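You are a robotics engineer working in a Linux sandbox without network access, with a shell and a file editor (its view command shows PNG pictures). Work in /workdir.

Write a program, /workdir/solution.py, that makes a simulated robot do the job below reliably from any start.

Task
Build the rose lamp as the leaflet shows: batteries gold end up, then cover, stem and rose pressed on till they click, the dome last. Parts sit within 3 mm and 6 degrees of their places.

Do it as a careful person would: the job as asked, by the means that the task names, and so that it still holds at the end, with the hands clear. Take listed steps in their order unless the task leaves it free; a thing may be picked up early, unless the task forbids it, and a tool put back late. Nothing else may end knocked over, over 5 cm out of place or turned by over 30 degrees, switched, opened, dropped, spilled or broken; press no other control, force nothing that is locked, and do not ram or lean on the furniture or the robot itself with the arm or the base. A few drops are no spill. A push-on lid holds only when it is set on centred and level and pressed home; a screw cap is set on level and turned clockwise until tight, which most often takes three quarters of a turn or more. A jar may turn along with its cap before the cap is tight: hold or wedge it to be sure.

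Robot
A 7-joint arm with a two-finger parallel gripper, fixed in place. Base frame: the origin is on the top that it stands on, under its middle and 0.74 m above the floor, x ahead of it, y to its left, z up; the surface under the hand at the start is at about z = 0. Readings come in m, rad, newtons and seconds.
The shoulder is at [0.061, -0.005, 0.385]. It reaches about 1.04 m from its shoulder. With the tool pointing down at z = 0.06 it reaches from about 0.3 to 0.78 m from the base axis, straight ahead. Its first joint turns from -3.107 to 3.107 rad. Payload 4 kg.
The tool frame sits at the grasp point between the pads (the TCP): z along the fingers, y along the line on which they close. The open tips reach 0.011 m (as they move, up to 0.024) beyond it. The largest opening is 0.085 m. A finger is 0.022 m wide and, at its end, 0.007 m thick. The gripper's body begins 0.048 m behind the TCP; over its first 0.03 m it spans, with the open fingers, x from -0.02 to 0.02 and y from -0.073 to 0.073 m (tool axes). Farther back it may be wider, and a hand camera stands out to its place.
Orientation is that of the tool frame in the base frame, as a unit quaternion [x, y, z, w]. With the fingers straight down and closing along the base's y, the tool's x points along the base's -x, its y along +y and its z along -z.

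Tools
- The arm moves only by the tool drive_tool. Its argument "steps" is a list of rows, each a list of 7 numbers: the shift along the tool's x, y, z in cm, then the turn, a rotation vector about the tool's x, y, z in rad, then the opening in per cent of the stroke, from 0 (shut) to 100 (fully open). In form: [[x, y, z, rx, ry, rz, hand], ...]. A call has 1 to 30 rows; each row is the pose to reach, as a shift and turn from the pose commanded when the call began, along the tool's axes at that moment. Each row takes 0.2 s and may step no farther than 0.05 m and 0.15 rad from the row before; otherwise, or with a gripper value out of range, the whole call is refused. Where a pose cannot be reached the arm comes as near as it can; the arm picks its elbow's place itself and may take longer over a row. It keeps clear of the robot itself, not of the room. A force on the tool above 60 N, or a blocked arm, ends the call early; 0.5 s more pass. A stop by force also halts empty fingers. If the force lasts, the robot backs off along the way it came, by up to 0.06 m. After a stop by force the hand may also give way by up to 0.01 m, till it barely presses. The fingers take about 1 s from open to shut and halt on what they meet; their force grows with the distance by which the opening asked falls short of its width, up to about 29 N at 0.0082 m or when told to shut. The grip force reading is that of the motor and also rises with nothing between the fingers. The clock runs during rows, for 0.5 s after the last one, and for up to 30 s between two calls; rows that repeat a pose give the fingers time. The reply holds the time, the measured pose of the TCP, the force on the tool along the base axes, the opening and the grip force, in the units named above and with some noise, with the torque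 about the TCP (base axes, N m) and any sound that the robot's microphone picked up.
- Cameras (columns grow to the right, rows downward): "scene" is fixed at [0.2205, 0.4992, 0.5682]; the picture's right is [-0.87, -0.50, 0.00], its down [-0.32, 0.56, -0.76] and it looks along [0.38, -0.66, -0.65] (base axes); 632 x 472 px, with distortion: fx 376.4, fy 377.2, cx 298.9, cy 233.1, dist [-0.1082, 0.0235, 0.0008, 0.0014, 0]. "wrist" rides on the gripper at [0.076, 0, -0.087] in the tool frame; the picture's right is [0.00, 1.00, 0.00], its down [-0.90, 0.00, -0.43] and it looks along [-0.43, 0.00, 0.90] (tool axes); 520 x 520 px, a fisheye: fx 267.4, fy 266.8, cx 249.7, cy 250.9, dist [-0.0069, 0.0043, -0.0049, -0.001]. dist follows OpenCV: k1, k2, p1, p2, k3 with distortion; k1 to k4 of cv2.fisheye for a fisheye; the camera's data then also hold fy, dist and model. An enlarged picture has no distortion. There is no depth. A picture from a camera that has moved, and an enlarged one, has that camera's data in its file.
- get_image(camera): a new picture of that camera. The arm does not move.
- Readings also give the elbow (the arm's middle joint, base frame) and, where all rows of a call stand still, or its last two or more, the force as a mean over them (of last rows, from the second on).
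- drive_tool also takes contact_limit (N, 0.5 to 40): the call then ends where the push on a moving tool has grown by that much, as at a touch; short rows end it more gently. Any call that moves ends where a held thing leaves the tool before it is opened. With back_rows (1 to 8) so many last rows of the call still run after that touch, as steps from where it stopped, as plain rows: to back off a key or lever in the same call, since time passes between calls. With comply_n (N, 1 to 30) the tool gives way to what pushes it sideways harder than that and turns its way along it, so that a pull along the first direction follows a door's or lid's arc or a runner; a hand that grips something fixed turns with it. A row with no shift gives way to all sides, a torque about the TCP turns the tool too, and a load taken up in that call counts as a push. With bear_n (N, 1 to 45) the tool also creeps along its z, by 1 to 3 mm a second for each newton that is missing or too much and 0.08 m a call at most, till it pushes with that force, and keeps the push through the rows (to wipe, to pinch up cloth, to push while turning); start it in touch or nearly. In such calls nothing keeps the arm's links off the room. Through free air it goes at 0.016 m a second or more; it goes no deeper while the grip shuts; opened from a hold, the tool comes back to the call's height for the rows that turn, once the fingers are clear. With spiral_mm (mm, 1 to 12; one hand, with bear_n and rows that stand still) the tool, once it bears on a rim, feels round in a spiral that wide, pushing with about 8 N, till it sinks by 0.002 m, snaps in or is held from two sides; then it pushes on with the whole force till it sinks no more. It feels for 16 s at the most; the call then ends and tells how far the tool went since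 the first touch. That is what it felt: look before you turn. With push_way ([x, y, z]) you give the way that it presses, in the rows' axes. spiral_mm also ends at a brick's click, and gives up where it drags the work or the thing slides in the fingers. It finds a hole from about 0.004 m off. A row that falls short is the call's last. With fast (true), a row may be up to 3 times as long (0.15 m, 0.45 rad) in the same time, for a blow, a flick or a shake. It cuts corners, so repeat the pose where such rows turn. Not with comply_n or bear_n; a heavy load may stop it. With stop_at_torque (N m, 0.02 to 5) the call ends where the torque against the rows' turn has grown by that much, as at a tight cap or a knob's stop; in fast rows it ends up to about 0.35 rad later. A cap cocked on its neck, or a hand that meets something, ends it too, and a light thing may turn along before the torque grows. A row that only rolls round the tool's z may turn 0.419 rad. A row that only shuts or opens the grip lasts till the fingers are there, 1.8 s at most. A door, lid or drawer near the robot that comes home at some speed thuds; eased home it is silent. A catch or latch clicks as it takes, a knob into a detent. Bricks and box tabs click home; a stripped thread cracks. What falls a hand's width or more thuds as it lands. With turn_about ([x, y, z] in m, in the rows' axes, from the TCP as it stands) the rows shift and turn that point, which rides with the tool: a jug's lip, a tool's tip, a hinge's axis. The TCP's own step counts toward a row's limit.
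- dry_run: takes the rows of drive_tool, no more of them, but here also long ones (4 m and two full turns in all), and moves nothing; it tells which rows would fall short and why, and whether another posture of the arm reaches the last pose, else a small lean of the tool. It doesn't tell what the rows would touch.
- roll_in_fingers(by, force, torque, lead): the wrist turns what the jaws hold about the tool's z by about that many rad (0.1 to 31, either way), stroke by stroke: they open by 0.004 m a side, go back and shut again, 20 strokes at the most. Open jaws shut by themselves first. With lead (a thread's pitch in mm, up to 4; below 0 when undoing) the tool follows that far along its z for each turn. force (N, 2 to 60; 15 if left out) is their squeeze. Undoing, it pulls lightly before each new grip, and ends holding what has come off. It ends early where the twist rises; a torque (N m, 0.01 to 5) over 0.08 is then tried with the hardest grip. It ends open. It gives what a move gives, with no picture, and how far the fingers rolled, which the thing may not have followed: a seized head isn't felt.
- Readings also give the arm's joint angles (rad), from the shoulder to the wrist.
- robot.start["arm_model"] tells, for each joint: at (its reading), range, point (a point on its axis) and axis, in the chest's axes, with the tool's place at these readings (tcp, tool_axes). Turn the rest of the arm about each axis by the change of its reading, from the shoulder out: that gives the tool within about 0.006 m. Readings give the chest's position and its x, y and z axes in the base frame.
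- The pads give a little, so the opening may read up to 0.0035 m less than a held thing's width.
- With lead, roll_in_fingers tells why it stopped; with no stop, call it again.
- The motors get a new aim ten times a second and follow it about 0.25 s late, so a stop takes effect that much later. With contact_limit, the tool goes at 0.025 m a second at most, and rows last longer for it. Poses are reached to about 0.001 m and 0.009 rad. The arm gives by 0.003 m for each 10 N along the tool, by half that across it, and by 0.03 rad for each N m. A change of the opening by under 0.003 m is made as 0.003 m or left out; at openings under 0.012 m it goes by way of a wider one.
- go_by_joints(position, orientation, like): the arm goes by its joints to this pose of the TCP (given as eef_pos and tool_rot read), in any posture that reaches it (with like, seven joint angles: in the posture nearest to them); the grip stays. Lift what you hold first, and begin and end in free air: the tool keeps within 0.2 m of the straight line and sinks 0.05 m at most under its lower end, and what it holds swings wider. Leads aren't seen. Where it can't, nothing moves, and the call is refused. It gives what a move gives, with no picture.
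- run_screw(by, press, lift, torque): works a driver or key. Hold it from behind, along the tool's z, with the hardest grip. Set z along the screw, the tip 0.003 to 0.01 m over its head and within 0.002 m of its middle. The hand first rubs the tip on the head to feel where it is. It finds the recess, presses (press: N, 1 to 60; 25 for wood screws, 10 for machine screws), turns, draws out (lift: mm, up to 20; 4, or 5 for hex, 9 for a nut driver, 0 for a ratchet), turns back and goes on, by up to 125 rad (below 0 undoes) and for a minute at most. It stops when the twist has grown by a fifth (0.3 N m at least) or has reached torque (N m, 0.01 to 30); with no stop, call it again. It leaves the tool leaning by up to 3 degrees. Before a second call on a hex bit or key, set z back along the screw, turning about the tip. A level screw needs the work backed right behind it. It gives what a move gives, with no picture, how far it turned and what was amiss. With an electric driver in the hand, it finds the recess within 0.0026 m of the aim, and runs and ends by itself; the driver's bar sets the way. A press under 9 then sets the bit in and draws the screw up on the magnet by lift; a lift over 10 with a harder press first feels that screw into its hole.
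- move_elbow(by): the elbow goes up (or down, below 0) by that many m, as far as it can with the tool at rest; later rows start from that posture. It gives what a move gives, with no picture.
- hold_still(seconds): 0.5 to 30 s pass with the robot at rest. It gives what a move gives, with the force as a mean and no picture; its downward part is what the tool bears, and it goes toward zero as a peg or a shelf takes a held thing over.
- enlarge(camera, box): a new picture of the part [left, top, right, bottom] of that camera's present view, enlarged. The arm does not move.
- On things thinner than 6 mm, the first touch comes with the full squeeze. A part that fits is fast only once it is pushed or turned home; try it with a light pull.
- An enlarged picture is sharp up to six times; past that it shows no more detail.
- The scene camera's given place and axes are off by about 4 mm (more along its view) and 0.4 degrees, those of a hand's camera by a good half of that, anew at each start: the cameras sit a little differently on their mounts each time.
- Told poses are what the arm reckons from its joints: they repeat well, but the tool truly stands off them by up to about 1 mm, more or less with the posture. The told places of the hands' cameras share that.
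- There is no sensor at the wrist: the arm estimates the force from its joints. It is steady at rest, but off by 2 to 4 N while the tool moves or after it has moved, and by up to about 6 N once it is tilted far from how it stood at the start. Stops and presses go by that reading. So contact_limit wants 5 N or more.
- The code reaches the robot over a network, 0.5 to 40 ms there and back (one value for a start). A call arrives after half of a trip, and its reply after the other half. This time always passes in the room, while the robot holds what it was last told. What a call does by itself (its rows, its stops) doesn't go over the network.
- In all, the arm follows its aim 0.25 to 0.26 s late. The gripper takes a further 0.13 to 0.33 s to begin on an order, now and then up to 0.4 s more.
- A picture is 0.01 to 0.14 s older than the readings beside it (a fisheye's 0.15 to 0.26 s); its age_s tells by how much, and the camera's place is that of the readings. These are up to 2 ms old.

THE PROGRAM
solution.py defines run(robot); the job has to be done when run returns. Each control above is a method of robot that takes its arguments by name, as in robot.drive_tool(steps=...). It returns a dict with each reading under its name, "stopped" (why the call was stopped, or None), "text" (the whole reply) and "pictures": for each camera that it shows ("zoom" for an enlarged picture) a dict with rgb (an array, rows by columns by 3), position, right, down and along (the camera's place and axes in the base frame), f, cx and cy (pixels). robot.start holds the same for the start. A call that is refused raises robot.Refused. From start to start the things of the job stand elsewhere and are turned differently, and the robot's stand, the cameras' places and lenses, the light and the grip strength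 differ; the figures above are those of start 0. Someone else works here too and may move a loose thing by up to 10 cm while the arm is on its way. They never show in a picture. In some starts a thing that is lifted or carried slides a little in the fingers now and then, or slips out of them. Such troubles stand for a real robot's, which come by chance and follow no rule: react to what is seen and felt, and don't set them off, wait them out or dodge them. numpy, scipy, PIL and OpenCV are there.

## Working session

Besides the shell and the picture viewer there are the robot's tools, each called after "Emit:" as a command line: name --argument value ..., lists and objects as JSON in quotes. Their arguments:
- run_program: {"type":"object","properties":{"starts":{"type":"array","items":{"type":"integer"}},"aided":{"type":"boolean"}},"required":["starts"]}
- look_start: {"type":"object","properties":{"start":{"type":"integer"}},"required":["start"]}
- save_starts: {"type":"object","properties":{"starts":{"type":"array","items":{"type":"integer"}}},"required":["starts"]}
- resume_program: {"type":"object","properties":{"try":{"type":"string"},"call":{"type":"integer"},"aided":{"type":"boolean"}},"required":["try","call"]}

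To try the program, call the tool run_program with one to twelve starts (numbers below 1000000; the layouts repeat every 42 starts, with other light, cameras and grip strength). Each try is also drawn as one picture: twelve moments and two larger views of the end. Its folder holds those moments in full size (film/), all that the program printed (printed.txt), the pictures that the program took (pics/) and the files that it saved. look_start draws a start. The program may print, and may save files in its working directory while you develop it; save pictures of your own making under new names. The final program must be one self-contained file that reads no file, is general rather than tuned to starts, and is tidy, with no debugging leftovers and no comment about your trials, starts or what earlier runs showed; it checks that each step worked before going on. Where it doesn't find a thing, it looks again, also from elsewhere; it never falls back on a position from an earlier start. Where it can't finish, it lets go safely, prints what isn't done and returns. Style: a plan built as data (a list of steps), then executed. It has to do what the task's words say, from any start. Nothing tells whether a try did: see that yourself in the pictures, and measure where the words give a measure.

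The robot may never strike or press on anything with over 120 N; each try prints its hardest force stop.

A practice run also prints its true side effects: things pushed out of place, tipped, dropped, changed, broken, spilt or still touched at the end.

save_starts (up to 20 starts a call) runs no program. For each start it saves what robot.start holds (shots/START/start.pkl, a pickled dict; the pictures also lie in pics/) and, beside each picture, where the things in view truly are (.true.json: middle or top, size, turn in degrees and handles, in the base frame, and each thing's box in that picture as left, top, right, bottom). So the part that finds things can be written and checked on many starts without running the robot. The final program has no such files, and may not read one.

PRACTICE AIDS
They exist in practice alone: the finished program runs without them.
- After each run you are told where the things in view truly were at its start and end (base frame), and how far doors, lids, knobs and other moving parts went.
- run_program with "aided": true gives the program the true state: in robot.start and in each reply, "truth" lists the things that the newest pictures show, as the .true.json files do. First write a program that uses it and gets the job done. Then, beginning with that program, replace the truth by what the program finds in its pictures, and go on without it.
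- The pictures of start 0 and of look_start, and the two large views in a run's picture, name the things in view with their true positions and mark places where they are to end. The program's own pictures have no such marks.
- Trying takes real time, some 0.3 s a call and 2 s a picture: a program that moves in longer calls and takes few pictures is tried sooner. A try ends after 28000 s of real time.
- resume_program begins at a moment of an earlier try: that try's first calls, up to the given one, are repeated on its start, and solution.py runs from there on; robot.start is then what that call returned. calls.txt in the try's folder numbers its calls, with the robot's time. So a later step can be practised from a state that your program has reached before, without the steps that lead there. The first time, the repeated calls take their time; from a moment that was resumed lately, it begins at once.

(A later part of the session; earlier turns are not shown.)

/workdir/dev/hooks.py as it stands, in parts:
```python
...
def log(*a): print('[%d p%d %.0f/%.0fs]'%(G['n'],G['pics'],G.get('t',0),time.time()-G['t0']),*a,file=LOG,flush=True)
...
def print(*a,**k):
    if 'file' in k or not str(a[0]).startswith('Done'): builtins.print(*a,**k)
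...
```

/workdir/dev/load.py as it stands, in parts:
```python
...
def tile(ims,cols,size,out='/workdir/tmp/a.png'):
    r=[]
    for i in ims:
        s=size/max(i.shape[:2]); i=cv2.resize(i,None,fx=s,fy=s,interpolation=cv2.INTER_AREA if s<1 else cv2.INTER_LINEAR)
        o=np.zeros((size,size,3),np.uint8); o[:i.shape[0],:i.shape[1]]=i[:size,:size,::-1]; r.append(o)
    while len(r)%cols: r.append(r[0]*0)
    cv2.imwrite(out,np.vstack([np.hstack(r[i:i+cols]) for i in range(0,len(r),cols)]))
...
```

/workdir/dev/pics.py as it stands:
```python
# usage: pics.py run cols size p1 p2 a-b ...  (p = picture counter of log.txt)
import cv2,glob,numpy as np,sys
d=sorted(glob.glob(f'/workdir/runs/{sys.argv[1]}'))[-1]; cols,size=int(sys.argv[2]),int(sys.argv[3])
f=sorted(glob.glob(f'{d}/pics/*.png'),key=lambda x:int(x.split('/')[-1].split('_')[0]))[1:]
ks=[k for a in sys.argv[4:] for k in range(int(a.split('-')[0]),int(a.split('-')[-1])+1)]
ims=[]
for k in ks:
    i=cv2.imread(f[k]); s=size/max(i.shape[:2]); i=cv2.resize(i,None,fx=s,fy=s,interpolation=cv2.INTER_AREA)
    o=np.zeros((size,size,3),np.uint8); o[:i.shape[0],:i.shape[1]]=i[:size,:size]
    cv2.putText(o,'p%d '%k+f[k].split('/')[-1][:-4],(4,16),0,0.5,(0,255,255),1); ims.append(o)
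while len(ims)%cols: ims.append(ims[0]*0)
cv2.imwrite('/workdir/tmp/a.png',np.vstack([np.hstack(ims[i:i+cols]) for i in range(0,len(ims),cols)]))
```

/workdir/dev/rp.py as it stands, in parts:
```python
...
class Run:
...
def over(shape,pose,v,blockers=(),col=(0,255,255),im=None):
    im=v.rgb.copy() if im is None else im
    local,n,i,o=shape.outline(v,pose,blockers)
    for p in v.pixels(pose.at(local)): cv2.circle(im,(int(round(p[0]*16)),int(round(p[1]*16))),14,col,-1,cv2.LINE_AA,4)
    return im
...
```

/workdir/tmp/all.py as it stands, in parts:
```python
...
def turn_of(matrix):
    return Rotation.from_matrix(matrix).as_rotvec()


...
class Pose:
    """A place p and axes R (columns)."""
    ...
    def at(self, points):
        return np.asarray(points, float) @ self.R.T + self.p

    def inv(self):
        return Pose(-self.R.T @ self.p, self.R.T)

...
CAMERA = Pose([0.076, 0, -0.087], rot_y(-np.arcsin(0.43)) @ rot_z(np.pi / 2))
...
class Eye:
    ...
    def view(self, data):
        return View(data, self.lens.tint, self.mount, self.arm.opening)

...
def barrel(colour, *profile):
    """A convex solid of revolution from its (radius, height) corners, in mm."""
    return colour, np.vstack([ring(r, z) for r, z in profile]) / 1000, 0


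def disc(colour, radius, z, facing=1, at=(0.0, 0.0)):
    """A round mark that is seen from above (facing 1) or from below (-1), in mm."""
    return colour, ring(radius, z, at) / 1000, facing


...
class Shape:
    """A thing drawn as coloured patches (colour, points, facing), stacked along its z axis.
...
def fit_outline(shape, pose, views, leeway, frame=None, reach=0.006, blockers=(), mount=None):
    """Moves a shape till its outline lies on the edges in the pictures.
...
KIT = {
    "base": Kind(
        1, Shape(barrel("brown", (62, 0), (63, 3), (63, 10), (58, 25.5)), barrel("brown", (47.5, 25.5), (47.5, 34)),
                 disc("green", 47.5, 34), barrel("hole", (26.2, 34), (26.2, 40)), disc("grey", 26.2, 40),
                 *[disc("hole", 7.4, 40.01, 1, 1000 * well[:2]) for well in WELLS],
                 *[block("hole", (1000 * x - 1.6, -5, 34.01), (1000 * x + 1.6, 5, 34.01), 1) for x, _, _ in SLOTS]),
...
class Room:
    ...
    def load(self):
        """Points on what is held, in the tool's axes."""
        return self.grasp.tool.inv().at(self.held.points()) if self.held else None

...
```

Emit:
run_program --starts '[0,20,23,28,1,2]' --aided true

```text
start 0: the program ran to its end; ended at 1036 s after 689 calls; force stops 0; side effects: none; picture: runs/014_start0/film.png
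truly, at the start (base frame, m): lamp base middle [0.442, -0.002, 0.02], turned 150.0 degrees; battery middle [0.492, 0.315, 0.025], turned -40.0 degrees; battery middle [0.52, 0.385, 0.025], turned 146.0 degrees; battery middle [0.499, 0.201, 0.029], turned -135.0 degrees; leaf pick middle [0.675, 0.18, 0.042], turned -135.0 degrees; leaf pick middle [0.633, 0.138, 0.042], turned -135.0 degrees; lamp dome middle [0.411, -0.201, 0.072], turned 63.0 degrees; battery cover middle [0.651, 0.056, 0.037], turned -135.0 degrees; light stem middle [0.751, 0.221, 0.006], turned -19.0 degrees; lamp rose middle [0.745, 0.139, 0.038], turned 5.0 degrees; lamp parts board middle [0.612, 0.159, 0.009], turned -135.0 degrees
truly, at the end (base frame, m): lamp base middle [0.442, -0.002, 0.02], turned 150.0 degrees; leaf pick middle [0.409, 0.017, 0.058], turned 150.0 degrees; leaf pick middle [0.476, -0.022, 0.058], turned -29.0 degrees; lamp dome middle [0.443, -0.001, 0.099], turned 85.0 degrees; battery cover middle [0.442, -0.002, 0.053], turned -91.0 degrees; light stem middle [0.442, -0.002, 0.082], turned -72.0 degrees; lamp rose middle [0.442, -0.003, 0.113], turned -151.0 degrees; lamp parts board middle [0.612, 0.159, 0.009], turned -135.0 degrees; rose lamp leaflet middle [0.728, -0.099, 0.133], turned -135.0 degrees

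start 20: the program ran to its end; ended at 893 s after 588 calls; force stops 0; side effects: rl leaf1 is still touched; picture: runs/014_start20/film.png
truly, at the start (base frame, m): lamp base middle [0.384, 0.068, 0.02], turned 18.0 degrees; battery middle [0.59, 0.358, 0.025], turned 165.0 degrees; battery middle [0.61, 0.328, 0.025], turned 55.0 degrees; battery middle [0.654, 0.327, 0.025], turned 143.0 degrees; leaf pick middle [0.64, 0.216, 0.042], turned -135.0 degrees; leaf pick middle [0.598, 0.173, 0.042], turned -135.0 degrees; lamp dome middle [0.369, -0.18, 0.072], turned -59.0 degrees; battery cover middle [0.615, 0.092, 0.037], turned -135.0 degrees; light stem middle [0.684, 0.255, 0.006], turned -48.0 degrees; lamp rose middle [0.721, 0.224, 0.02], turned -19.0 degrees; lamp parts board middle [0.576, 0.194, 0.009], turned -135.0 degrees
truly, at the end (base frame, m): lamp base middle [0.385, 0.068, 0.02], turned 18.0 degrees; leaf pick middle [0.416, 0.045, 0.225], turned -41.0 degrees; lamp dome middle [0.369, -0.18, 0.072], turned -59.0 degrees; battery cover middle [0.385, 0.068, 0.053], turned -114.0 degrees; light stem middle [0.385, 0.068, 0.082], turned 108.0 degrees; lamp rose middle [0.721, 0.224, 0.02], turned -19.0 degrees; lamp parts board middle [0.576, 0.194, 0.009], turned -135.0 degrees; rose lamp leaflet middle [0.693, -0.064, 0.133], turned -135.0 degrees
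push leaf 1 into its slot: the leaf has slid in the fingers
push leaf 1 into its slot: the leaf does not go in
push leaf 1 into its slot: the leaf does not go in
push leaf 1 into its slot: the leaf does not go in
push leaf 1 into its slot: there is no place for the leaf as it is held
push leaf 1 into its slot: there is no place for the leaf as it is held
push leaf 1 into its slot: there is no place for the leaf as it is held
push leaf 1 into its slot: there is no place for the leaf as it is held
push leaf 1 into its slot: there is no place for the leaf as it is held
push leaf 1 into its slot: there is no place for the leaf as it is held
push leaf 1 into its slot: there is no place for the leaf as it is held
push leaf 1 into its slot: there is no place for the leaf as it is held
push leaf 1 into its slot: there is no place for the leaf as it is held
push leaf 1 into its slot: there is no place for the leaf as it is held
push leaf 1 into its slot: there is no place for the leaf as it is held
push leaf 1 into its slot: there is no place for the leaf as it is held
push leaf 1 into its slot: there is no place for the leaf as it is held
push leaf 1 into its slot: there is no place for the leaf as it is held
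push leaf 1 into its slot: there is no place for the leaf as it is held
push leaf 1 into its slot: there is no place for the leaf as it is held
Stopped: it failed too often. Not done: push leaf 1 into its slot; push leaf 2 into its slot; press the rose on; set the dome over it all.

start 23: the program ran to its end; ended at 1093 s after 719 calls; force stops 0; side effects: none; picture: runs/014_start23/film.png
truly, at the start (base frame, m): lamp base middle [0.464, 0.015, 0.02], turned 39.0 degrees; battery middle [0.666, 0.283, 0.025], turned -126.0 degrees; battery middle [0.624, 0.338, 0.025], turned 41.0 degrees; battery middle [0.789, 0.212, 0.025], turned -95.0 degrees; leaf pick middle [0.675, 0.18, 0.042], turned -135.0 degrees; leaf pick middle [0.633, 0.138, 0.042], turned -135.0 degrees; lamp dome middle [0.345, -0.129, 0.072], turned -19.0 degrees; battery cover middle [0.651, 0.056, 0.037], turned -135.0 degrees; light stem middle [0.449, 0.317, 0.006], turned 46.0 degrees; lamp rose middle [0.812, 0.19, 0.02], turned -60.0 degrees; lamp parts board middle [0.612, 0.159, 0.009], turned -135.0 degrees
truly, at the end (base frame, m): lamp base middle [0.464, 0.015, 0.02], turned 40.0 degrees; leaf pick middle [0.494, 0.04, 0.058], turned 40.0 degrees; leaf pick middle [0.435, -0.01, 0.058], turned -141.0 degrees; lamp dome middle [0.465, 0.015, 0.099], turned 10.0 degrees; battery cover middle [0.464, 0.015, 0.053], turned 164.0 degrees; light stem middle [0.464, 0.015, 0.082], turned 68.0 degrees; lamp rose middle [0.465, 0.015, 0.113], turned -63.0 degrees; lamp parts board middle [0.612, 0.159, 0.009], turned -135.0 degrees; rose lamp leaflet middle [0.728, -0.099, 0.133], turned -135.0 degrees

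start 28: the program ran to its end; ended at 947 s after 631 calls; force stops 0; side effects: none; picture: runs/014_start28/film.png
truly, at the start (base frame, m): lamp base middle [0.433, 0.186, 0.02], turned -4.0 degrees; battery middle [0.493, 0.426, 0.025], turned 131.0 degrees; battery middle [0.514, 0.47, 0.025], turned -15.0 degrees; battery middle [0.534, 0.308, 0.029], turned -135.0 degrees; leaf pick middle [0.711, 0.286, 0.042], turned -135.0 degrees; leaf pick middle [0.668, 0.244, 0.042], turned -135.0 degrees; lamp dome middle [0.453, -0.105, 0.072], turned -83.0 degrees; battery cover middle [0.686, 0.163, 0.037], turned -135.0 degrees; light stem middle [0.844, 0.265, 0.006], turned -123.0 degrees; lamp rose middle [0.712, 0.409, 0.02], turned 158.0 degrees; lamp parts board middle [0.647, 0.265, 0.009], turned -135.0 degrees; rose lamp leaflet middle [0.763, 0.007, 0.133], turned -135.0 degrees
truly, at the end (base frame, m): lamp base middle [0.434, 0.186, 0.02], turned -3.0 degrees; leaf pick middle [0.472, 0.184, 0.058], turned 176.0 degrees; leaf pick middle [0.395, 0.189, 0.058], turned 177.0 degrees; lamp dome middle [0.434, 0.187, 0.099], turned -35.0 degrees; battery cover middle [0.434, 0.186, 0.053], turned -24.0 degrees; light stem middle [0.434, 0.186, 0.082], turned 111.0 degrees; lamp rose middle [0.434, 0.187, 0.113], turned 7.0 degrees; lamp parts board middle [0.647, 0.265, 0.009], turned -135.0 degrees; rose lamp leaflet middle [0.763, 0.007, 0.133], turned -135.0 degrees

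start 1: the program ran to its end; ended at 875 s after 585 calls; force stops 0; side effects: rl leaf0 is still touched; picture: runs/014_start1/film.png
truly, at the start (base frame, m): lamp base middle [0.342, 0.183, 0.02], turned -21.0 degrees; battery middle [0.509, 0.471, 0.025], turned 132.0 degrees; battery middle [0.503, 0.342, 0.029], turned -137.0 degrees; battery middle [0.463, 0.304, 0.029], turned -137.0 degrees; leaf pick middle [0.639, 0.276, 0.042], turned -137.0 degrees; leaf pick middle [0.595, 0.235, 0.042], turned -137.0 degrees; lamp dome middle [0.36, -0.036, 0.072], turned 57.0 degrees; battery cover middle [0.609, 0.153, 0.037], turned -137.0 degrees; light stem middle [0.514, 0.256, 0.029], turned -137.0 degrees; lamp rose middle [0.679, 0.352, 0.02], turned -141.0 degrees
truly, at the end (base frame, m): lamp base middle [0.342, 0.186, 0.02], turned -23.0 degrees; leaf pick middle [0.379, 0.174, 0.225], turned 156.0 degrees; leaf pick middle [0.307, 0.201, 0.058], turned -23.0 degrees; lamp dome middle [0.36, -0.036, 0.072], turned 57.0 degrees; battery cover middle [0.342, 0.186, 0.053], turned -129.0 degrees; light stem middle [0.342, 0.186, 0.082], turned -138.0 degrees; lamp rose middle [0.679, 0.352, 0.02], turned -141.0 degrees; lamp parts board middle [0.574, 0.257, 0.009], turned -137.0 degrees; rose lamp leaflet middle [0.693, 0.007, 0.133], turned -135.0 degrees
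press the stem on: the stem has slid in the fingers
press the stem on: the stem has slid in the fingers
push leaf 2 into its slot: the leaf has slid in the fingers
push leaf 2 into its slot: the leaf does not go in
push leaf 2 into its slot: the leaf does not go in
push leaf 2 into its slot: the leaf does not go in
push leaf 2 into its slot: there is no place for the leaf as it is held
push leaf 2 into its slot: there is no place for the leaf as it is held
push leaf 2 into its slot: there is no place for the leaf as it is held
push leaf 2 into its slot: there is no place for the leaf as it is held
push leaf 2 into its slot: there is no place for the leaf as it is held
push leaf 2 into its slot: there is no place for the leaf as it is held
push leaf 2 into its slot: there is no place for the leaf as it is held
push leaf 2 into its slot: there is no place for the leaf as it is held
push leaf 2 into its slot: there is no place for the leaf as it is held
push leaf 2 into its slot: there is no place for the leaf as it is held
push leaf 2 into its slot: there is no place for the leaf as it is held
push leaf 2 into its slot: there is no place for the leaf as it is held
push leaf 2 into its slot: there is no place for the leaf as it is held
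push leaf 2 into its slot: there is no place for the leaf as it is held
push leaf 2 into its slot: there is no place for the leaf as it is held
push leaf 2 into its slot: there is no place for the leaf as it is held
Stopped: it failed too often. Not done: push leaf 2 into its slot; press the rose on; set the dome over it all.

start 2: the program ran to its end; ended at 1017 s after 695 calls; force stops 0; side effects: rl leaf1 is still touched; picture: runs/014_start2/film.png
truly, at the start (base frame, m): lamp base middle [0.488, 0.075, 0.02], turned 148.0 degrees; battery middle [0.636, 0.383, 0.025], turned -24.0 degrees; battery middle [0.516, 0.362, 0.025], turned 16.0 degrees; battery middle [0.708, 0.346, 0.025], turned 110.0 degrees; leaf pick middle [0.711, 0.216, 0.042], turned -135.0 degrees; leaf pick middle [0.668, 0.173, 0.042], turned -135.0 degrees; lamp dome middle [0.434, -0.127, 0.072], turned -106.0 degrees; battery cover middle [0.686, 0.092, 0.037], turned -135.0 degrees; light stem middle [0.587, 0.191, 0.029], turned -135.0 degrees; lamp rose middle [0.749, 0.166, 0.038], turned -130.0 degrees; lamp parts board middle [0.647, 0.194, 0.009], turned -135.0 degrees; rose lamp leaflet middle [0.763, -0.064, 0.133], turned -135.0 degrees
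truly, at the end (base frame, m): lamp base middle [0.489, 0.075, 0.02], turned 149.0 degrees; leaf pick middle [0.534, -0.043, 0.002], turned 140.0 degrees; leaf pick middle [0.524, 0.058, 0.224], turned 148.0 degrees; lamp dome middle [0.434, -0.127, 0.072], turned -106.0 degrees; battery cover middle [0.489, 0.075, 0.053], turned -29.0 degrees; light stem middle [0.489, 0.075, 0.082], turned -151.0 degrees; lamp rose middle [0.749, 0.166, 0.038], turned -130.0 degrees; lamp parts board middle [0.647, 0.194, 0.009], turned -135.0 degrees; rose lamp leaflet middle [0.763, -0.064, 0.133], turned -135.0 degrees
press the cover on: the cover does not sit right
press the stem on: the stem has slid in the fingers
press the stem on: the stem has slid in the fingers
push leaf 1 into its slot: the leaf has slid in the fingers
push leaf 1 into its slot: the leaf has slid in the fingers
push leaf 1 into its slot: the leaf does not sit right
push leaf 1 into its slot: the leaf has slid in the fingers
push leaf 1 into its slot: the leaf does not go in
push leaf 1 into its slot: the leaf does not go in
push leaf 1 into its slot: the leaf does not go in
push leaf 1 into its slot: there is no place for the leaf as it is held
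push leaf 1 into its slot: there is no place for the leaf as it is held
push leaf 1 into its slot: there is no place for the leaf as it is held
push leaf 1 into its slot: there is no place for the leaf as it is held
push leaf 1 into its slot: there is no place for the leaf as it is held
push leaf 1 into its slot: there is no place for the leaf as it is held
push leaf 1 into its slot: there is no place for the leaf as it is held
push leaf 1 into its slot: there is no place for the leaf as it is held
push leaf 1 into its slot: there is no place for the leaf as it is held
push leaf 1 into its slot: there is no place for the leaf as it is held
push leaf 1 into its slot: there is no place for the leaf as it is held
push leaf 1 into its slot: there is no place for the leaf as it is held
Stopped: it failed too often. Not done: push leaf 1 into its slot; push leaf 2 into its slot; press the rose on; set the dome over it all.
```

```bash
cd /workdir; for s in 20 1 2; do echo == $s; grep -n "hold\|TROUBLE\|STEP\|seated\|insert" runs/014_start$s/log.txt | grep -v "no place" | cut -c1-175 | awk '/STEP press the cover/{f=1} f' | head -48; done
```

```text
== 20
49:[266 p62 419/332s] STEP press the cover on
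57:[330 p76 510/392s]   insert c0.2 lean 10 roll 0 ease 0.28 op 76
58:[333 p77 514/396s]    hold share 0.52 moved [-1.3  0.4  2. ] rot [ 0.  -1.1  0. ] err[-2.  -0.7 -1. ] tilt 1/0 yaw 22/-113.0
60:[338 p79 518/402s]    hold share 0.47 moved [-0.8  0.2 -0. ] rot [-0.  -0.1  0. ] err[-2.  -0.6 -1.8] tilt 0/1 yaw 22/-113.0
62:[347 p81 527/409s]    hold share 0.42 moved [ 0.3 -0.2  0. ] rot [-0.   0.1  0. ] err[-2.1 -0.5 -1.9] tilt 0/1 yaw 22/-113.0
65:[355 p82 537/417s]   inserted True left [-1.1 -0.4 -1.8] F [-3.9, 0.5, 15.4]
66:[365 p84 551/426s]   seated 0.8 -0.0 1.5 shares 0.46 0.45 err[-0.5 -0.3 -0.5] tilt 1/0 yaw 139/-114.0
67:[365 p84 551/426s] STEP press the stem on
73:[400 p91 626/490s]    hold share 0.80 moved [0.7 0.7 1.2] rot [-0.  -0.  -0.1] err[-0.8 -0.7 -1. ] tilt 90/91 yaw -60/-152.0
78:[439 p98 689/524s]   insert c0.5 lean 40 roll 0 ease 0.85 op 28
79:[444 p99 698/532s]    hold share 0.89 moved [-0.4  0.3  1.5] rot [ 0.1 -0.4 -0.1] err[-0.6  0.3 -0. ] tilt 0/1 yaw 140/108.0
81:[449 p101 702/539s]    hold share 0.77 moved [-0.1  0.4 -0.2] rot [-0.  -0.2 -0.1] err[-1.3  0.8 -0.6] tilt 0/2 yaw 140/108.0
85:[457 p102 713/548s]   inserted True left [ 0.4 -0.2 -0.5] F [0.4, 0.0, 15.1]
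86:[469 p104 730/557s]   seated 0.5 0.1 0.6 shares 0.70 0.70 err[-0.8 -0.5  0.2] tilt 1/0 yaw 139/108.0
87:[469 p104 730/557s] STEP push leaf 1 into its slot
93:[503 p112 780/590s]   insert c0.2 lean 20 roll -0 ease 0.62 op 18
94:[508 p113 788/598s]    hold share 0.52 moved [-9.3 -0.2  9.5] rot [ -0.  -10.6  -0.1] err[-4.  -4.3 -6.6] tilt 11/0 yaw 140/-40.0
95:[510 p114 789/600s] TROUBLE the leaf has slid in the fingers
96:[512 p114 792/602s]   insert c0.1 lean 10 roll -0 ease 0.39 op 18
97:[515 p115 795/606s]    hold share 0.52 moved [-0.3  0.3 -0.1] rot [-0.1 -0.1 -0. ] err[-3.6 -2.7 -7.5] tilt 0/11 yaw 139/-41.0
99:[520 p117 799/612s]    hold share 0.58 moved [ 0.1 -0.2 -0.1] rot [ 0.   0.  -0.1] err[-3.6 -3.2 -7.3] tilt 0/11 yaw 139/-41.0
104:[529 p118 813/624s] TROUBLE the leaf does not go in
105:[531 p118 816/627s]   insert c0.1 lean 10 roll -0 ease 0.38 op 18
106:[534 p119 819/630s]    hold share 0.53 moved [ 0.2 -0.1 -0. ] rot [ 0.   0.1 -0.1] err[-3.  -3.1 -7.3] tilt 0/11 yaw 140/-41.0
108:[539 p121 824/637s]    hold share 0.49 moved [-0.2 -0.3 -0.1] rot [ 0.1 -0.1 -0.1] err[-3.1 -3.4 -7.6] tilt 0/10 yaw 140/-41.0
113:[548 p122 837/648s] TROUBLE the leaf does not go in
114:[550 p122 840/650s]   insert c0.1 lean 10 roll 0 ease 0.38 op 18
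115:[553 p123 843/654s]    hold share 0.54 moved [0.1 0.3 0. ] rot [-0.1  0.1 -0. ] err[-2.9 -2.9 -7.6] tilt 0/11 yaw 140/-41.0
117:[558 p125 848/659s]    hold share 0.63 moved [-0.2 -0.2 -0.1] rot [ 0.1 -0.1 -0.1] err[-3.3 -2.8 -8. ] tilt 0/11 yaw 139/-41.0
122:[567 p126 861/670s] TROUBLE the leaf does not go in
== 1
45:[247 p55 400/321s] STEP press the cover on
51:[283 p63 457/357s]   insert c0.1 lean 10 roll 0 ease 0.31 op 76
52:[286 p64 461/361s]    hold share 0.54 moved [-1.1 -0.   2.3] rot [-0.1 -1.4  0. ] err[-0.9 -1.4 -1.3] tilt 1/1 yaw 7/-130.0
54:[291 p66 465/367s]    hold share 0.53 moved [-0.1  0.1 -0.5] rot [-0.1 -0.   0. ] err[-1.1 -0.6 -1.4] tilt 1/1 yaw 8/-129.0
56:[300 p68 474/375s]    hold share 0.46 moved [-0.3 -0.2  0.3] rot [-0.  0.  0.] err[-1.9 -0.9 -1.9] tilt 0/1 yaw 7/-130.0
61:[307 p69 485/385s]   inserted True left [-0.4 -0.7 -1.7] F [-3.6, -2.1, 19.9]
62:[317 p71 498/393s]   seated 0.5 -0.5 1.8 shares 0.43 0.43 err[-0.3 -0.1 -1. ] tilt 2/0 yaw -23/-129.0
63:[317 p71 498/393s] STEP press the stem on
68:[348 p77 543/418s]   insert c0.1 lean 10 roll -0 ease 0.40 op 28
69:[351 p78 546/422s]    hold share 0.78 moved [0.2 0.  0.6] rot [ 0.2 -0.5 -0. ] err[-0.1 -0.3 -0.9] tilt 1/0 yaw -4/-141.0
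71:[356 p80 550/427s]    hold share 0.74 moved [-13.3  -0.   -1.4] rot [  0.  -25.4   0. ] err[-2.9 -2.3  0.9] tilt 26/0 yaw -7/-141.0
72:[358 p81 552/429s] TROUBLE the stem has slid in the fingers
73:[360 p81 555/431s]   insert c0.2 lean 16 roll 0 ease 0.41 op 28
74:[365 p82 562/438s]    hold share 0.18 moved [12.7  0.2  1.3] rot [ 0.1 25.5  0. ] err[-0.6  0.6 -0.5] tilt 26/26 yaw -124/103.0
75:[367 p83 563/440s] TROUBLE the stem has slid in the fingers
76:[369 p83 567/441s]   insert c0.1 lean 10 roll 0 ease 0.39 op 28
77:[374 p84 574/447s]    hold share 0.80 moved [ 0.2 -0.2  0. ] rot [-0.  0. -0.] err[ 0.1  0.2 -0.2] tilt 0/0 yaw -1/-138.0
79:[379 p86 578/454s]    hold share 0.75 moved [-0.2  0.1  0.1] rot [-0.  -0.1  0. ] err[-0.7 -0.8 -0.3] tilt 0/1 yaw -1/-138.0
84:[388 p87 592/465s]   inserted True left [-0.2 -0.1 -0.4] F [-2.1, -0.9, 17.9]
85:[398 p89 604/472s]   seated 0.1 -0.0 0.3 shares 0.71 0.71 err[-0.3 -0.4  0. ] tilt 0/1 yaw -23/-138.0
86:[398 p89 604/472s] STEP push leaf 1 into its slot
92:[436 p97 661/505s]   insert c0.2 lean 20 roll 0 ease 0.57 op 18
93:[441 p98 669/512s]    hold share 0.61 moved [-0.3 -0.2  0. ] rot [-0.2 -0.2 -0.1] err[-0.6 -0.4  0. ] tilt 0/0 yaw 158/-22.0
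95:[446 p100 674/517s]    hold share 0.70 moved [-0.4  0.2 -0.2] rot [-0.2 -0.1 -0.1] err[-0.9 -0.9  0.1] tilt 0/0 yaw 157/-23.0
99:[454 p101 684/526s]   inserted False left [0.4 0.4 0.2] F [0.1, 0.2, 2.6]
100:[464 p103 700/534s]   seated 0.2 -0.0 0.3 shares 0.82 0.84 err[-0.  -0.1  0. ] tilt 0/0 yaw -23/-23.0
101:[464 p103 700/534s] STEP push leaf 2 into its slot
107:[502 p111 765/570s]   insert c0.2 lean 20 roll 0 ease 0.64 op 18
108:[505 p112 770/575s]    hold share 0.68 moved [-11.1  -0.3   8.9] rot [ -0.  -11.3  -0.1] err[-3.1 -6.  -6.2] tilt 11/0 yaw -23/157.0
109:[507 p113 771/577s] TROUBLE the leaf has slid in the fingers
110:[509 p113 774/579s]   insert c0.1 lean 8 roll 0 ease 0.38 op 18
111:[512 p114 777/583s]    hold share 0.57 moved [ 0.2  0.4 -0. ] rot [-0.1  0.1 -0. ] err[-2.5 -4.1 -6.9] tilt 0/12 yaw -23/157.0
113:[517 p116 782/589s]    hold share 0.51 moved [-0.  -0.2 -0.2] rot [-0.   0.1 -0.1] err[-2.4 -4.9 -6.8] tilt 0/11 yaw -23/157.0
118:[526 p117 795/600s] TROUBLE the leaf does not go in
119:[528 p117 798/603s]   insert c0.1 lean 9 roll -0 ease 0.39 op 18
120:[531 p118 801/607s]    hold share 0.70 moved [ 0.  -0.  -0.1] rot [-0.   0.1 -0.1] err[-2.8 -3.9 -6.4] tilt 0/11 yaw -23/156.0
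122:[536 p120 805/613s]    hold share 0.53 moved [-0.4 -0.3 -0.1] rot [ 0.1 -0.1 -0.1] err[-2.5 -3.9 -6.8] tilt 0/11 yaw -23/156.0
127:[545 p121 819/625s] TROUBLE the leaf does not go in
128:[547 p121 822/627s]   insert c0.1 lean 8 roll -0 ease 0.38 op 18
129:[550 p122 824/631s]    hold share 0.71 moved [ 0.2 -0.1 -0.1] rot [ 0.   0.1 -0. ] err[-2.7 -4.3 -6. ] tilt 0/11 yaw -24/156.0
131:[555 p124 829/637s]    hold share 0.68 moved [0.6 0.3 0. ] rot [-0.1  0.3 -0. ] err[-1.8 -4.2 -6.1] tilt 0/11 yaw -23/156.0
136:[564 p125 843/648s] TROUBLE the leaf does not go in
== 2
46:[246 p53 380/319s] STEP press the cover on
52:[282 p60 437/356s]   insert c0.1 lean 10 roll -0 ease 0.56 op 76
53:[285 p61 441/360s]    hold share 0.53 moved [-1.2 -0.2  2.3] rot [-0.1 -0.9  0. ] err[-1.7 -0.3 -1.1] tilt 1/1 yaw 90/-45.0
55:[290 p63 446/367s]    hold share 0.49 moved [ 0.1 -0.2 -0.3] rot [-0.  0.  0.] err[-1.4 -0.6 -1.8] tilt 0/1 yaw 90/-45.0
57:[299 p65 454/375s]    hold share 0.43 moved [-0.6  0.   0.5] rot [-0.1  0.   0. ] err[-1.4 -0.  -1.3] tilt 0/1 yaw 90/-45.0
63:[309 p66 470/388s]   inserted False left [ 3.5  0.7 -5.6] F [-2.4, 0.4, 22.8]
64:[319 p68 484/397s]   seated 0.8 -1.9 3.3 shares 0.33 0.28 err[-3.5 -0.4 -5.4] tilt 3/7 yaw 149/-45.0
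70:[338 p70 524/418s]   seated 2.3 2.6 2.1 shares 0.27 0.28 err[-1.3  1.3 -0.9] tilt 2/6 yaw 148/-45.0
71:[338 p70 524/418s] TROUBLE the cover does not sit right
77:[379 p77 582/457s]   insert c0.1 lean 10 roll -0 ease 0.56 op 76
78:[382 p78 584/460s]    hold share 0.46 moved [-3.1  0.2  0.6] rot [-0.1 -0.7  0. ] err[-0.9 -0.5 -0.1] tilt 1/5 yaw 164/-29.0
80:[387 p80 589/466s]    hold share 0.46 moved [-0.3 -0.2 -0.3] rot [ 0.  -0.9  0. ] err[-1.  -0.1 -0.1] tilt 1/4 yaw 164/-29.0
82:[396 p82 597/475s]    hold share 0.41 moved [-0.3 -0.3  0.5] rot [ 0.  -0.3  0. ] err[-1.1 -0.4 -0.7] tilt 0/3 yaw 164/-29.0
85:[404 p83 608/483s]   inserted True left [-0.1 -0.2 -0.7] F [-3.7, -0.4, 15.8]
86:[414 p85 622/492s]   seated 0.3 -0.0 0.7 shares 0.45 0.46 err[-0.1  0.2 -0.5] tilt 1/0 yaw 149/-29.0
87:[414 p85 622/492s] STEP press the stem on
92:[439 p90 663/516s]   insert c0.1 lean 10 roll -0 ease 0.63 op 28
93:[442 p91 666/519s]    hold share 0.76 moved [-0.2 -0.3  0.3] rot [-0.  -0.7  0. ] err[ 0.3  0.5 -0.1] tilt 1/0 yaw -14/-149.0
95:[447 p93 670/525s]    hold share 0.83 moved [-13.    0.2  -1.5] rot [  0.  -25.6   0. ] err[-2.5 -0.7  0.9] tilt 26/0 yaw -16/-149.0
96:[449 p94 671/528s] TROUBLE the stem has slid in the fingers
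97:[451 p94 675/530s]   insert c0.1 lean 16 roll 0 ease 0.56 op 28
98:[456 p95 683/537s]    hold share 0.30 moved [12.7  0.5  1.8] rot [ 0.1 25.6 -0. ] err[ 0.  -0.5 -0.4] tilt 26/26 yaw -139/90.0
99:[458 p96 684/539s] TROUBLE the stem has slid in the fingers
100:[460 p96 687/541s]   insert c0.1 lean 9 roll 0 ease 0.61 op 28
101:[465 p97 694/547s]    hold share 0.81 moved [ 0.4 -0.5 -0.6] rot [-0.1  0.3  0. ] err[-0.1 -0.6 -0.6] tilt 0/0 yaw -15/-151.0
103:[470 p99 699/553s]    hold share 0.83 moved [-0.3 -0.5  0. ] rot [-0.  -0.4  0. ] err[ 0.4  0.1 -0.3] tilt 0/0 yaw -16/-151.0
107:[475 p100 708/561s]   inserted True left [ 0.5  0.2 -0. ] F [-2.3, -2.0, 15.7]
108:[485 p102 721/570s]   seated 0.1 0.7 0.2 shares 0.51 0.46 err[-0.1  0.2  0.7] tilt 0/0 yaw 148/-151.0
109:[485 p102 721/570s] STEP push leaf 1 into its slot
115:[517 p109 776/611s]   insert c0.1 lean 20 roll -0 ease 0.83 op 18
116:[520 p110 781/617s]    hold share 0.63 moved [-11.   -0.4   9. ] rot [ -0.3 -11.3  -0.2] err[-3.8 -5.4 -6.2] tilt 11/0 yaw -32/148.0
117:[522 p111 782/620s] TROUBLE the leaf has slid in the fingers
118:[524 p111 785/622s]   insert c0.1 lean 9 roll -0 ease 0.59 op 18
119:[527 p112 788/626s]    hold share 0.60 moved [ 0.1  0.1 -0.1] rot [-0.1  0.1 -0.1] err[-2.7 -4.  -7.2] tilt 1/11 yaw -31/149.0
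121:[532 p114 792/633s]    hold share 0.44 moved [1.2 0.2 5.9] rot [-0.1  0.1 -0.1] err[ -3.   -3.8 -13.9] tilt 0/11 yaw -32/148.0
122:[534 p115 794/636s] TROUBLE the leaf has slid in the fingers
123:[536 p115 797/638s]   insert c0.1 lean 9 roll -0 ease 0.62 op 18
124:[539 p116 800/642s]    hold share 0.71 moved [ 0.4 -0.3 -0. ] rot [ 0.   0.1 -0.1] err[ -2.3  -3.7 -12.9] tilt 0/11 yaw -32/148.0
126:[544 p118 804/648s]    hold share 0.56 moved [0.3 0.4 0. ] rot [-0.2  0.1 -0. ] err[ -3.1  -3.8 -12.8] tilt 0/11 yaw -32/148.0
128:[551 p119 814/655s]   inserted False left [-0.5  0.  -0.9] F [-0.2, 1.5, 1.7]
129:[563 p121 830/666s]   seated inf inf inf shares 0.03 0.03 err[-11.3  98.2  61.8] tilt 1/91 yaw 149/140.0
130:[563 p121 830/666s] TROUBLE the leaf does not sit right
137:[619 p132 914/721s]   insert c0.1 lean 20 roll -0 ease 0.82 op 18
138:[622 p133 919/726s]    hold share 0.57 moved [-11.2  -0.4   8.7] rot [ -0.1 -11.4  -0.2] err[-3.1 -5.5 -5.9] tilt 12/0 yaw -31/149.0
139:[624 p134 920/731s] TROUBLE the leaf has slid in the fingers
140:[626 p134 924/733s]   insert c0.1 lean 8 roll -0 ease 0.58 op 18
141:[629 p135 926/737s]    hold share 0.61 moved [ 0.6 -0.2  0. ] rot [-0.   0.3 -0.1] err[-2.5 -4.2 -7.2] tilt 0/11 yaw -31/148.0
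143:[634 p137 931/744s]    hold share 0.55 moved [-0.1  0.5 -0. ] rot [-0.2 -0.1 -0. ] err[-2.5 -4.4 -7.1] tilt 0/11 yaw -31/148.0
```

```bash
cd /workdir/dev && cat > t_o.py <<'E'
from t_l import *
R=Run('014_start2'); F=pickle.load(open(R.d+'/fits.pkl','rb')); ims=[]
for k in (58,59,60,61,63,65,84,85):
    fs=[x for x in F if x[0]==(k+1 if k in(58,84) else k) and x[1]==['cover']]
    f=fs[0] if k in (61,63,65) else fs[-1]; R.mount[:]=f[8]; v=R.view(k,0.0604 if k in(61,63,65) else 0.016)
    im=over(KIT['cover'].shape,Pose(f[4],f[5]),v)
    if k==61: im=over(KIT['cover'].shape,Pose(f[2],f[3]),v,col=(255,0,0),im=im)
    ims.append(np.clip(255*(im/255.)**0.6,0,255).astype(np.uint8))
tile(ims,4,480)
E
python3 t_o.py; grep -n "" ../runs/014_start2/log.txt | sed -n '46,70p' | cut -c1-180
```

```text
46:[246 p53 380/319s] STEP press the cover on
47:[254 p55 392/327s]   board 2 share 0.89 moved [-1.6  0.5 -0. ] rot [-0. -0.  0.]
48:[263 p57 406/336s]   measure leaf True floor 0.018 share 0.53 err[0.4 0.1 0. ] tilt 0/0 yaw 45/-135.0 
49:[271 p59 416/345s]   measure cover True floor 0.018 share 0.39 err[-0.1  0.2 -0.5] tilt 0/0 yaw -0/-135.0 
50:[271 p59 416/346s]   pick cover w60 c0.1 lean 10 roll 0 ease 0.78 op 76 to [488.3  75.1  34. ]
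51:[282 p60 437/356s]   picked: last look share 0.29 moved [ 0.1 -0.4 -0. ] rot [-0.  0. -0.] op 60.3 g 25.7
52:[282 p60 437/356s]   insert c0.1 lean 10 roll -0 ease 0.56 op 76
53:[285 p61 441/360s]    hold share 0.53 moved [-1.2 -0.2  2.3] rot [-0.1 -0.9  0. ] err[-1.7 -0.3 -1.1] tilt 1/1 yaw 90/-45.0
54:[287 p62 442/362s]    base share 0.82 moved [-0.4 -0.  -0. ] rot [-0.   0.   0.1] err[-0.1  0.1  0. ] tilt 0/0 yaw 148/148.0
55:[290 p63 446/367s]    hold share 0.49 moved [ 0.1 -0.2 -0.3] rot [-0.  0.  0.] err[-1.4 -0.6 -1.8] tilt 0/1 yaw 90/-45.0
56:[292 p64 447/369s]    base share 0.75 moved [-0.1  0.   0. ] rot [-0.  0.  0.] err[-0.2  0.1  0. ] tilt 0/0 yaw 149/148.0
57:[299 p65 454/375s]    hold share 0.43 moved [-0.6  0.   0.5] rot [-0.1  0.   0. ] err[-1.4 -0.  -1.3] tilt 0/1 yaw 90/-45.0
58:[301 p66 456/378s]    base share 0.85 moved [ 0.1  0.  -0. ] rot [-0.   0.   0.2] err[-0.   0.1  0. ] tilt 0/0 yaw 149/148.0
59:[306 p66 462/382s]       drive_tool {'contact_limit': 9} p [492.4  75.9  69.1] F [1.3, 1.2, 1.4] op 60.3  touch 
60:[307 p66 465/384s]       drive_tool {'bear_n': 16} p [493.5  76.   68.1] F [-2.0, -0.3, 15.5] op 60.3  
61:[308 p66 468/386s]       drive_tool {'bear_n': 20} p [493.6  76.   68. ] F [-3.2, -0.5, 19.5] op 60.3  
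62:[309 p66 470/388s]       drive_tool {'bear_n': 24} p [494.8  76.2  60.6] F [-2.4, 0.4, 22.8] op 60.3  
63:[309 p66 470/388s]   inserted False left [ 3.5  0.7 -5.6] F [-2.4, 0.4, 22.8]
64:[319 p68 484/397s]   seated 0.8 -1.9 3.3 shares 0.33 0.28 err[-3.5 -0.4 -5.4] tilt 3/7 yaw 149/-45.0
65:[325 p68 504/403s]       drive_tool {'contact_limit': 9} p [488.7  74.7 100. ] F [0.0, 0.8, 0.8] op 0.0  touch 
66:[326 p68 506/405s]       drive_tool {'bear_n': 16} p [488.9  74.8  99.5] F [-3.3, 1.2, 15.9] op 0.0  
67:[327 p68 508/407s]       drive_tool {'bear_n': 20} p [489.   74.8  99.5] F [-3.4, -0.6, 18.6] op 0.0  
68:[328 p68 511/409s]       drive_tool {'bear_n': 24} p [489.   74.6  99.4] F [-5.4, -0.9, 24.9] op 0.0  
69:[329 p68 514/410s]       drive_tool {'bear_n': 30} p [489.1  74.6  99.4] F [-6.4, -1.1, 29.2] op 0.0  
70:[338 p70 524/418s]   seated 2.3 2.6 2.1 shares 0.27 0.28 err[-1.3  1.3 -0.9] tilt 2/6 yaw 148/-45.0
```

View /workdir/tmp/a.png

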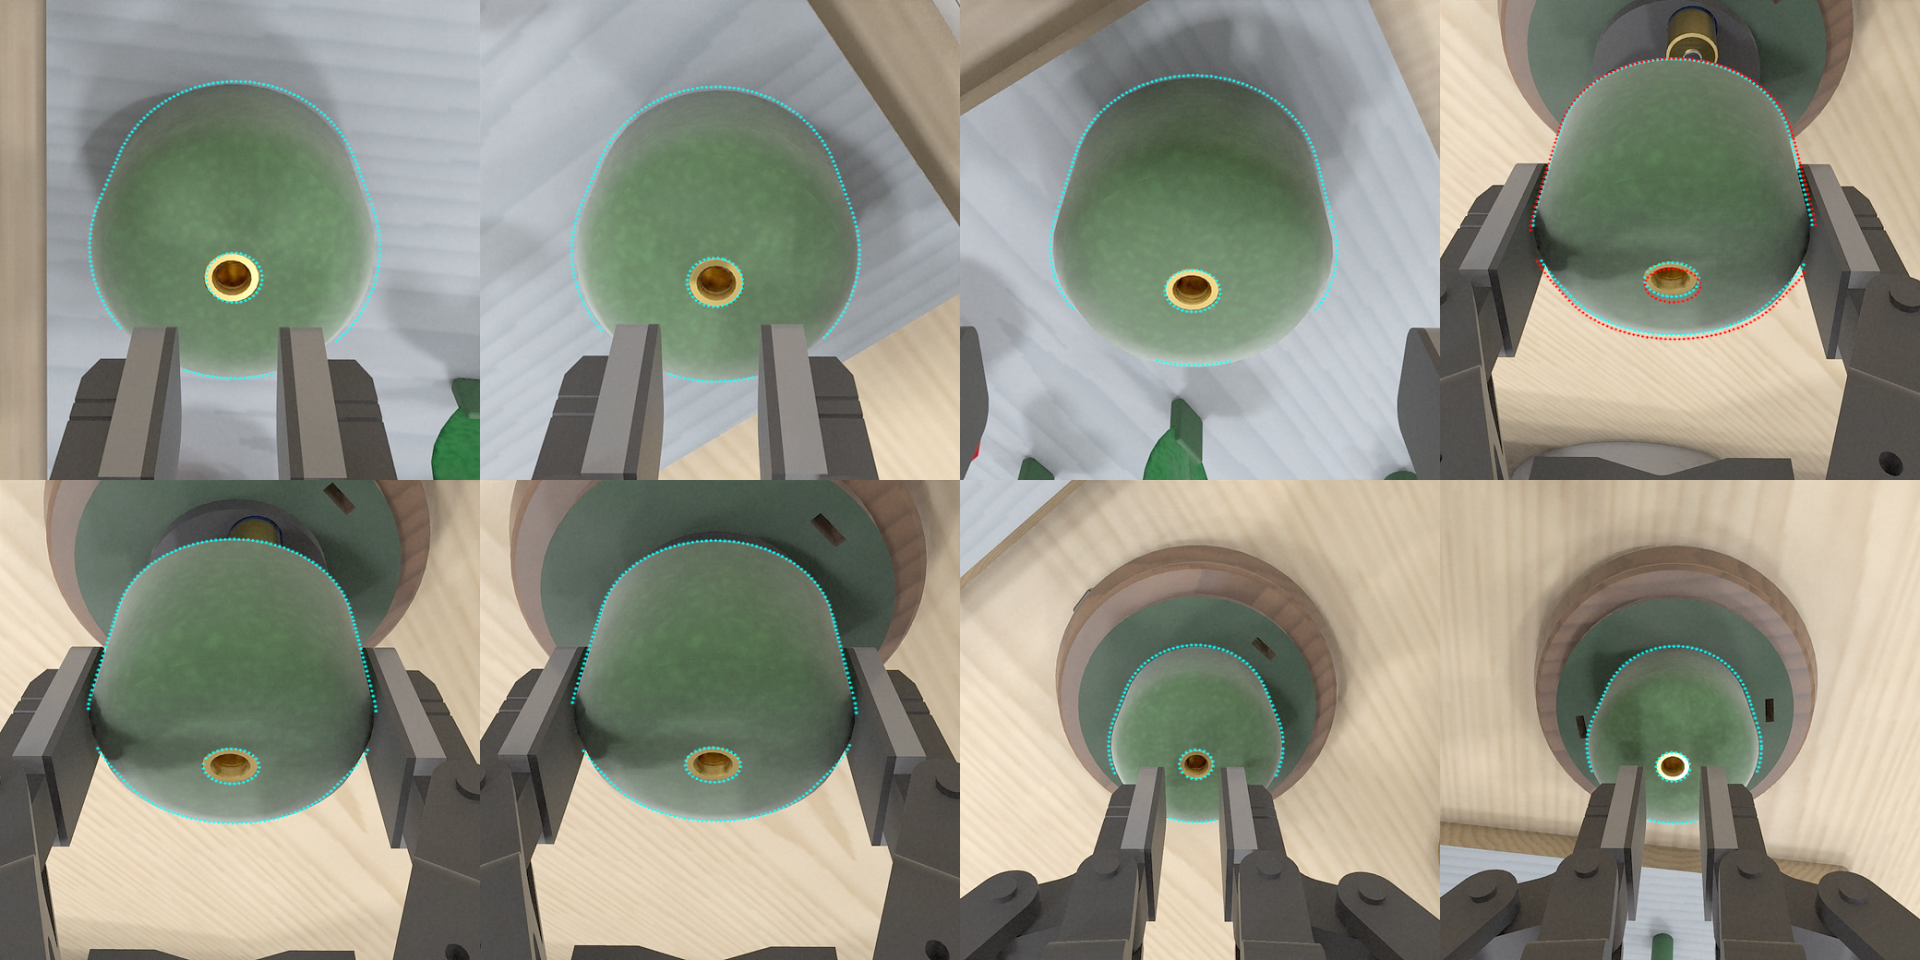

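```bash
cd /workdir/dev && cat > t_cov.py <<'E'
from t_l import *
rest=[];hand=[]
for run in ('014_start0','014_start1','014_start2','014_start20','014_start23','014_start28'):
    R=Run(run); F=pickle.load(open(R.d+'/fits.pkl','rb')); L=open(R.d+'/log.txt').read()
    k=int(re.findall(r'p(\d+) [^\n]*measure cover True',L)[0]); k2=int(re.findall(r'p(\d+) [^\n]*pick cover',L)[0])+1
    f=[x for x in F if x[0]==k2 and x[1]==['cover']][-1]; R.mount[:]=f[8]
    vs=[R.view(k-1),R.view(k),R.view(k2,0.076)]; p=Pose(f[4],f[5]); rest.append((vs,p))
    g=[x for x in F if x[0]==k2+1 and x[1]==['cover']][0]; hand.append((R.view(k2+1,0.0604),Pose(g[2],g[3])))
def shape(x): return Shape(barrel('green',(x[0],0),(x[0],x[1]),(x[2],x[3]),(x[4],x[5]),(x[6],x[7]),(x[8],x[9]-0.1)),disc('gold',x[8],x[9]))
def score(x,show=False):
    sh=shape(x); t=0
    for vs,p in rest: t+=fit_outline(sh,p,vs,[.002,.002,1e-5,1e-4,1e-4,1e-4],reach=0.0012)[1]
    for v,p in hand:
        q,s=fit_outline(sh,p,[v],[.0002,.0003,.0002,.005,.01,.005],Pose(p.at([0,0,.02])),reach=0.0012); t+=s
        if show:
            T=v.told@CAMERA.inv(); q,s=fit_outline(sh,p,[v],[.001,.0003,.001,.005,.02,.005],T@Pose([0,0,.01]),reach=0.004); print(np.round(1000*(q.p-p.p)@T.R,1),np.round(np.degrees(turn_of(q.R@p.R.T))@T.R,1),'%.2f'%s)
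    return t/len(rest)/2
x=np.array([29.8,25,28,30,23,34,14,36.5,5.6,37.5]); b=score(x); print(b)
for st in (0.6,0.3):
    for i in range(10):
        for sg in (1,-1):
            ok=False
            while True:
                y=x.copy(); y[i]+=sg*st*(0.4 if i in(0,8) else 2 if i in (1,6) else 1); c=score(y)
                if c>b+0.002: x,b,ok=y,c,True
                else: break
            if ok: break
    print(b,x.tolist(),flush=True)
score(x,True)
E
time python3 t_cov.py
```

```text
0.3668341351187443
0.6707213089841093 [29.320000000000004, 27.4, 28.0, 30.6, 24.200000000000003, 34.0, 14.0, 36.5, 5.359999999999999, 36.3]
0.7045319416567007 [29.320000000000004, 26.799999999999997, 27.7, 30.6, 24.800000000000004, 34.0, 14.0, 36.5, 5.359999999999999, 36.3]
[-0.1 -0.2  0.2] [-0.1  0.6  0. ] 0.67
[ 0.5 -0.   0.9] [-0.1  0.2  0. ] 0.66
[ 0.3 -0.3  0.9] [-0.1  0.6  0. ] 0.68
[0.2 0.5 0.7] [-0.   0.4  0. ] 0.63
[ 0.2 -0.1  0.6] [-0.   0.9 -0. ] 0.60
[ 1.  -0.4  0.9] [ 0.2  0.8 -0. ] 0.67
real	0m32.840s
user	0m32.507s
sys	0m0.260s
```

```bash
cd /workdir && grep -n "" runs/014_start2/log.txt | sed -n '128,137p' | cut -c1-200; python3 dev/pics.py 014_start2 4 420 122-129; python3 -c "
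import json,glob
for t in json.load(open('/workdir/shots/2/pics/000_scene.true.json'))['things']: print(t)
" | grep -i "leaf\|stem"
```

```text
128:[551 p119 814/655s]   inserted False left [-0.5  0.  -0.9] F [-0.2, 1.5, 1.7]
129:[563 p121 830/666s]   seated inf inf inf shares 0.03 0.03 err[-11.3  98.2  61.8] tilt 1/91 yaw 149/140.0
130:[563 p121 830/666s] TROUBLE the leaf does not sit right
131:[573 p123 843/675s]   board 2 share 0.88 moved [ 0.4 -1.4 -0. ] rot [-0.  0. -0.]
132:[581 p125 856/684s]   measure leaf False floor 0.0 share 0.02 err[ 1.3 31.2 -0. ] tilt 90/91 yaw -163/140.0 
133:[595 p129 872/698s]   found 6 ['leaf[534 -43   2]'] missing []
134:[605 p131 888/709s]   measure leaf True floor 0.018 share 0.49 err[0.4 0.2 0. ] tilt 0/0 yaw 44/-135.0 
135:[605 p131 888/709s]   pick leaf w2 c0.2 lean 20 roll -0 ease 0.59 op 18 to [521.6  55.2  22. ]
136:[619 p132 914/721s]   picked: last look share 0.56 moved [ 0.1 -0.2  0. ] rot [-0.   0.   1.1] op 2.0 g 20.1
137:[619 p132 914/721s]   insert c0.1 lean 20 roll -0 ease 0.82 op 18
{'name': 'leaf pick', 'centre': [0.711, 0.216, 0.042], 'size': [0.004, 0.04, 0.072], 'yaw': -135.0, 'tilt': 0, 'foot_top_z': [0.006, 0.078], 'box': [108, 287, 119, 309]}
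{'name': 'leaf pick', 'centre': [0.668, 0.173, 0.042], 'size': [0.004, 0.04, 0.072], 'yaw': -135.0, 'tilt': 0, 'foot_top_z': [0.006, 0.078], 'box': [133, 276, 143, 297]}
{'name': 'light stem', 'centre': [0.587, 0.191, 0.029], 'size': [0.012, 0.012, 0.044], 'yaw': -135.0, 'tilt': 0, 'foot_top_z': [0.007, 0.051], 'box': [163, 294, 170, 306]}
{'name': 'rose lamp leaflet', 'centre': [0.763, -0.064, 0.133], 'size': [0.42, 0.193, 0.265], 'yaw': -135.0, 'tilt': 0, 'foot_top_z': [0.0, 0.265], 'box': [43, 149, 223, 291]}
```

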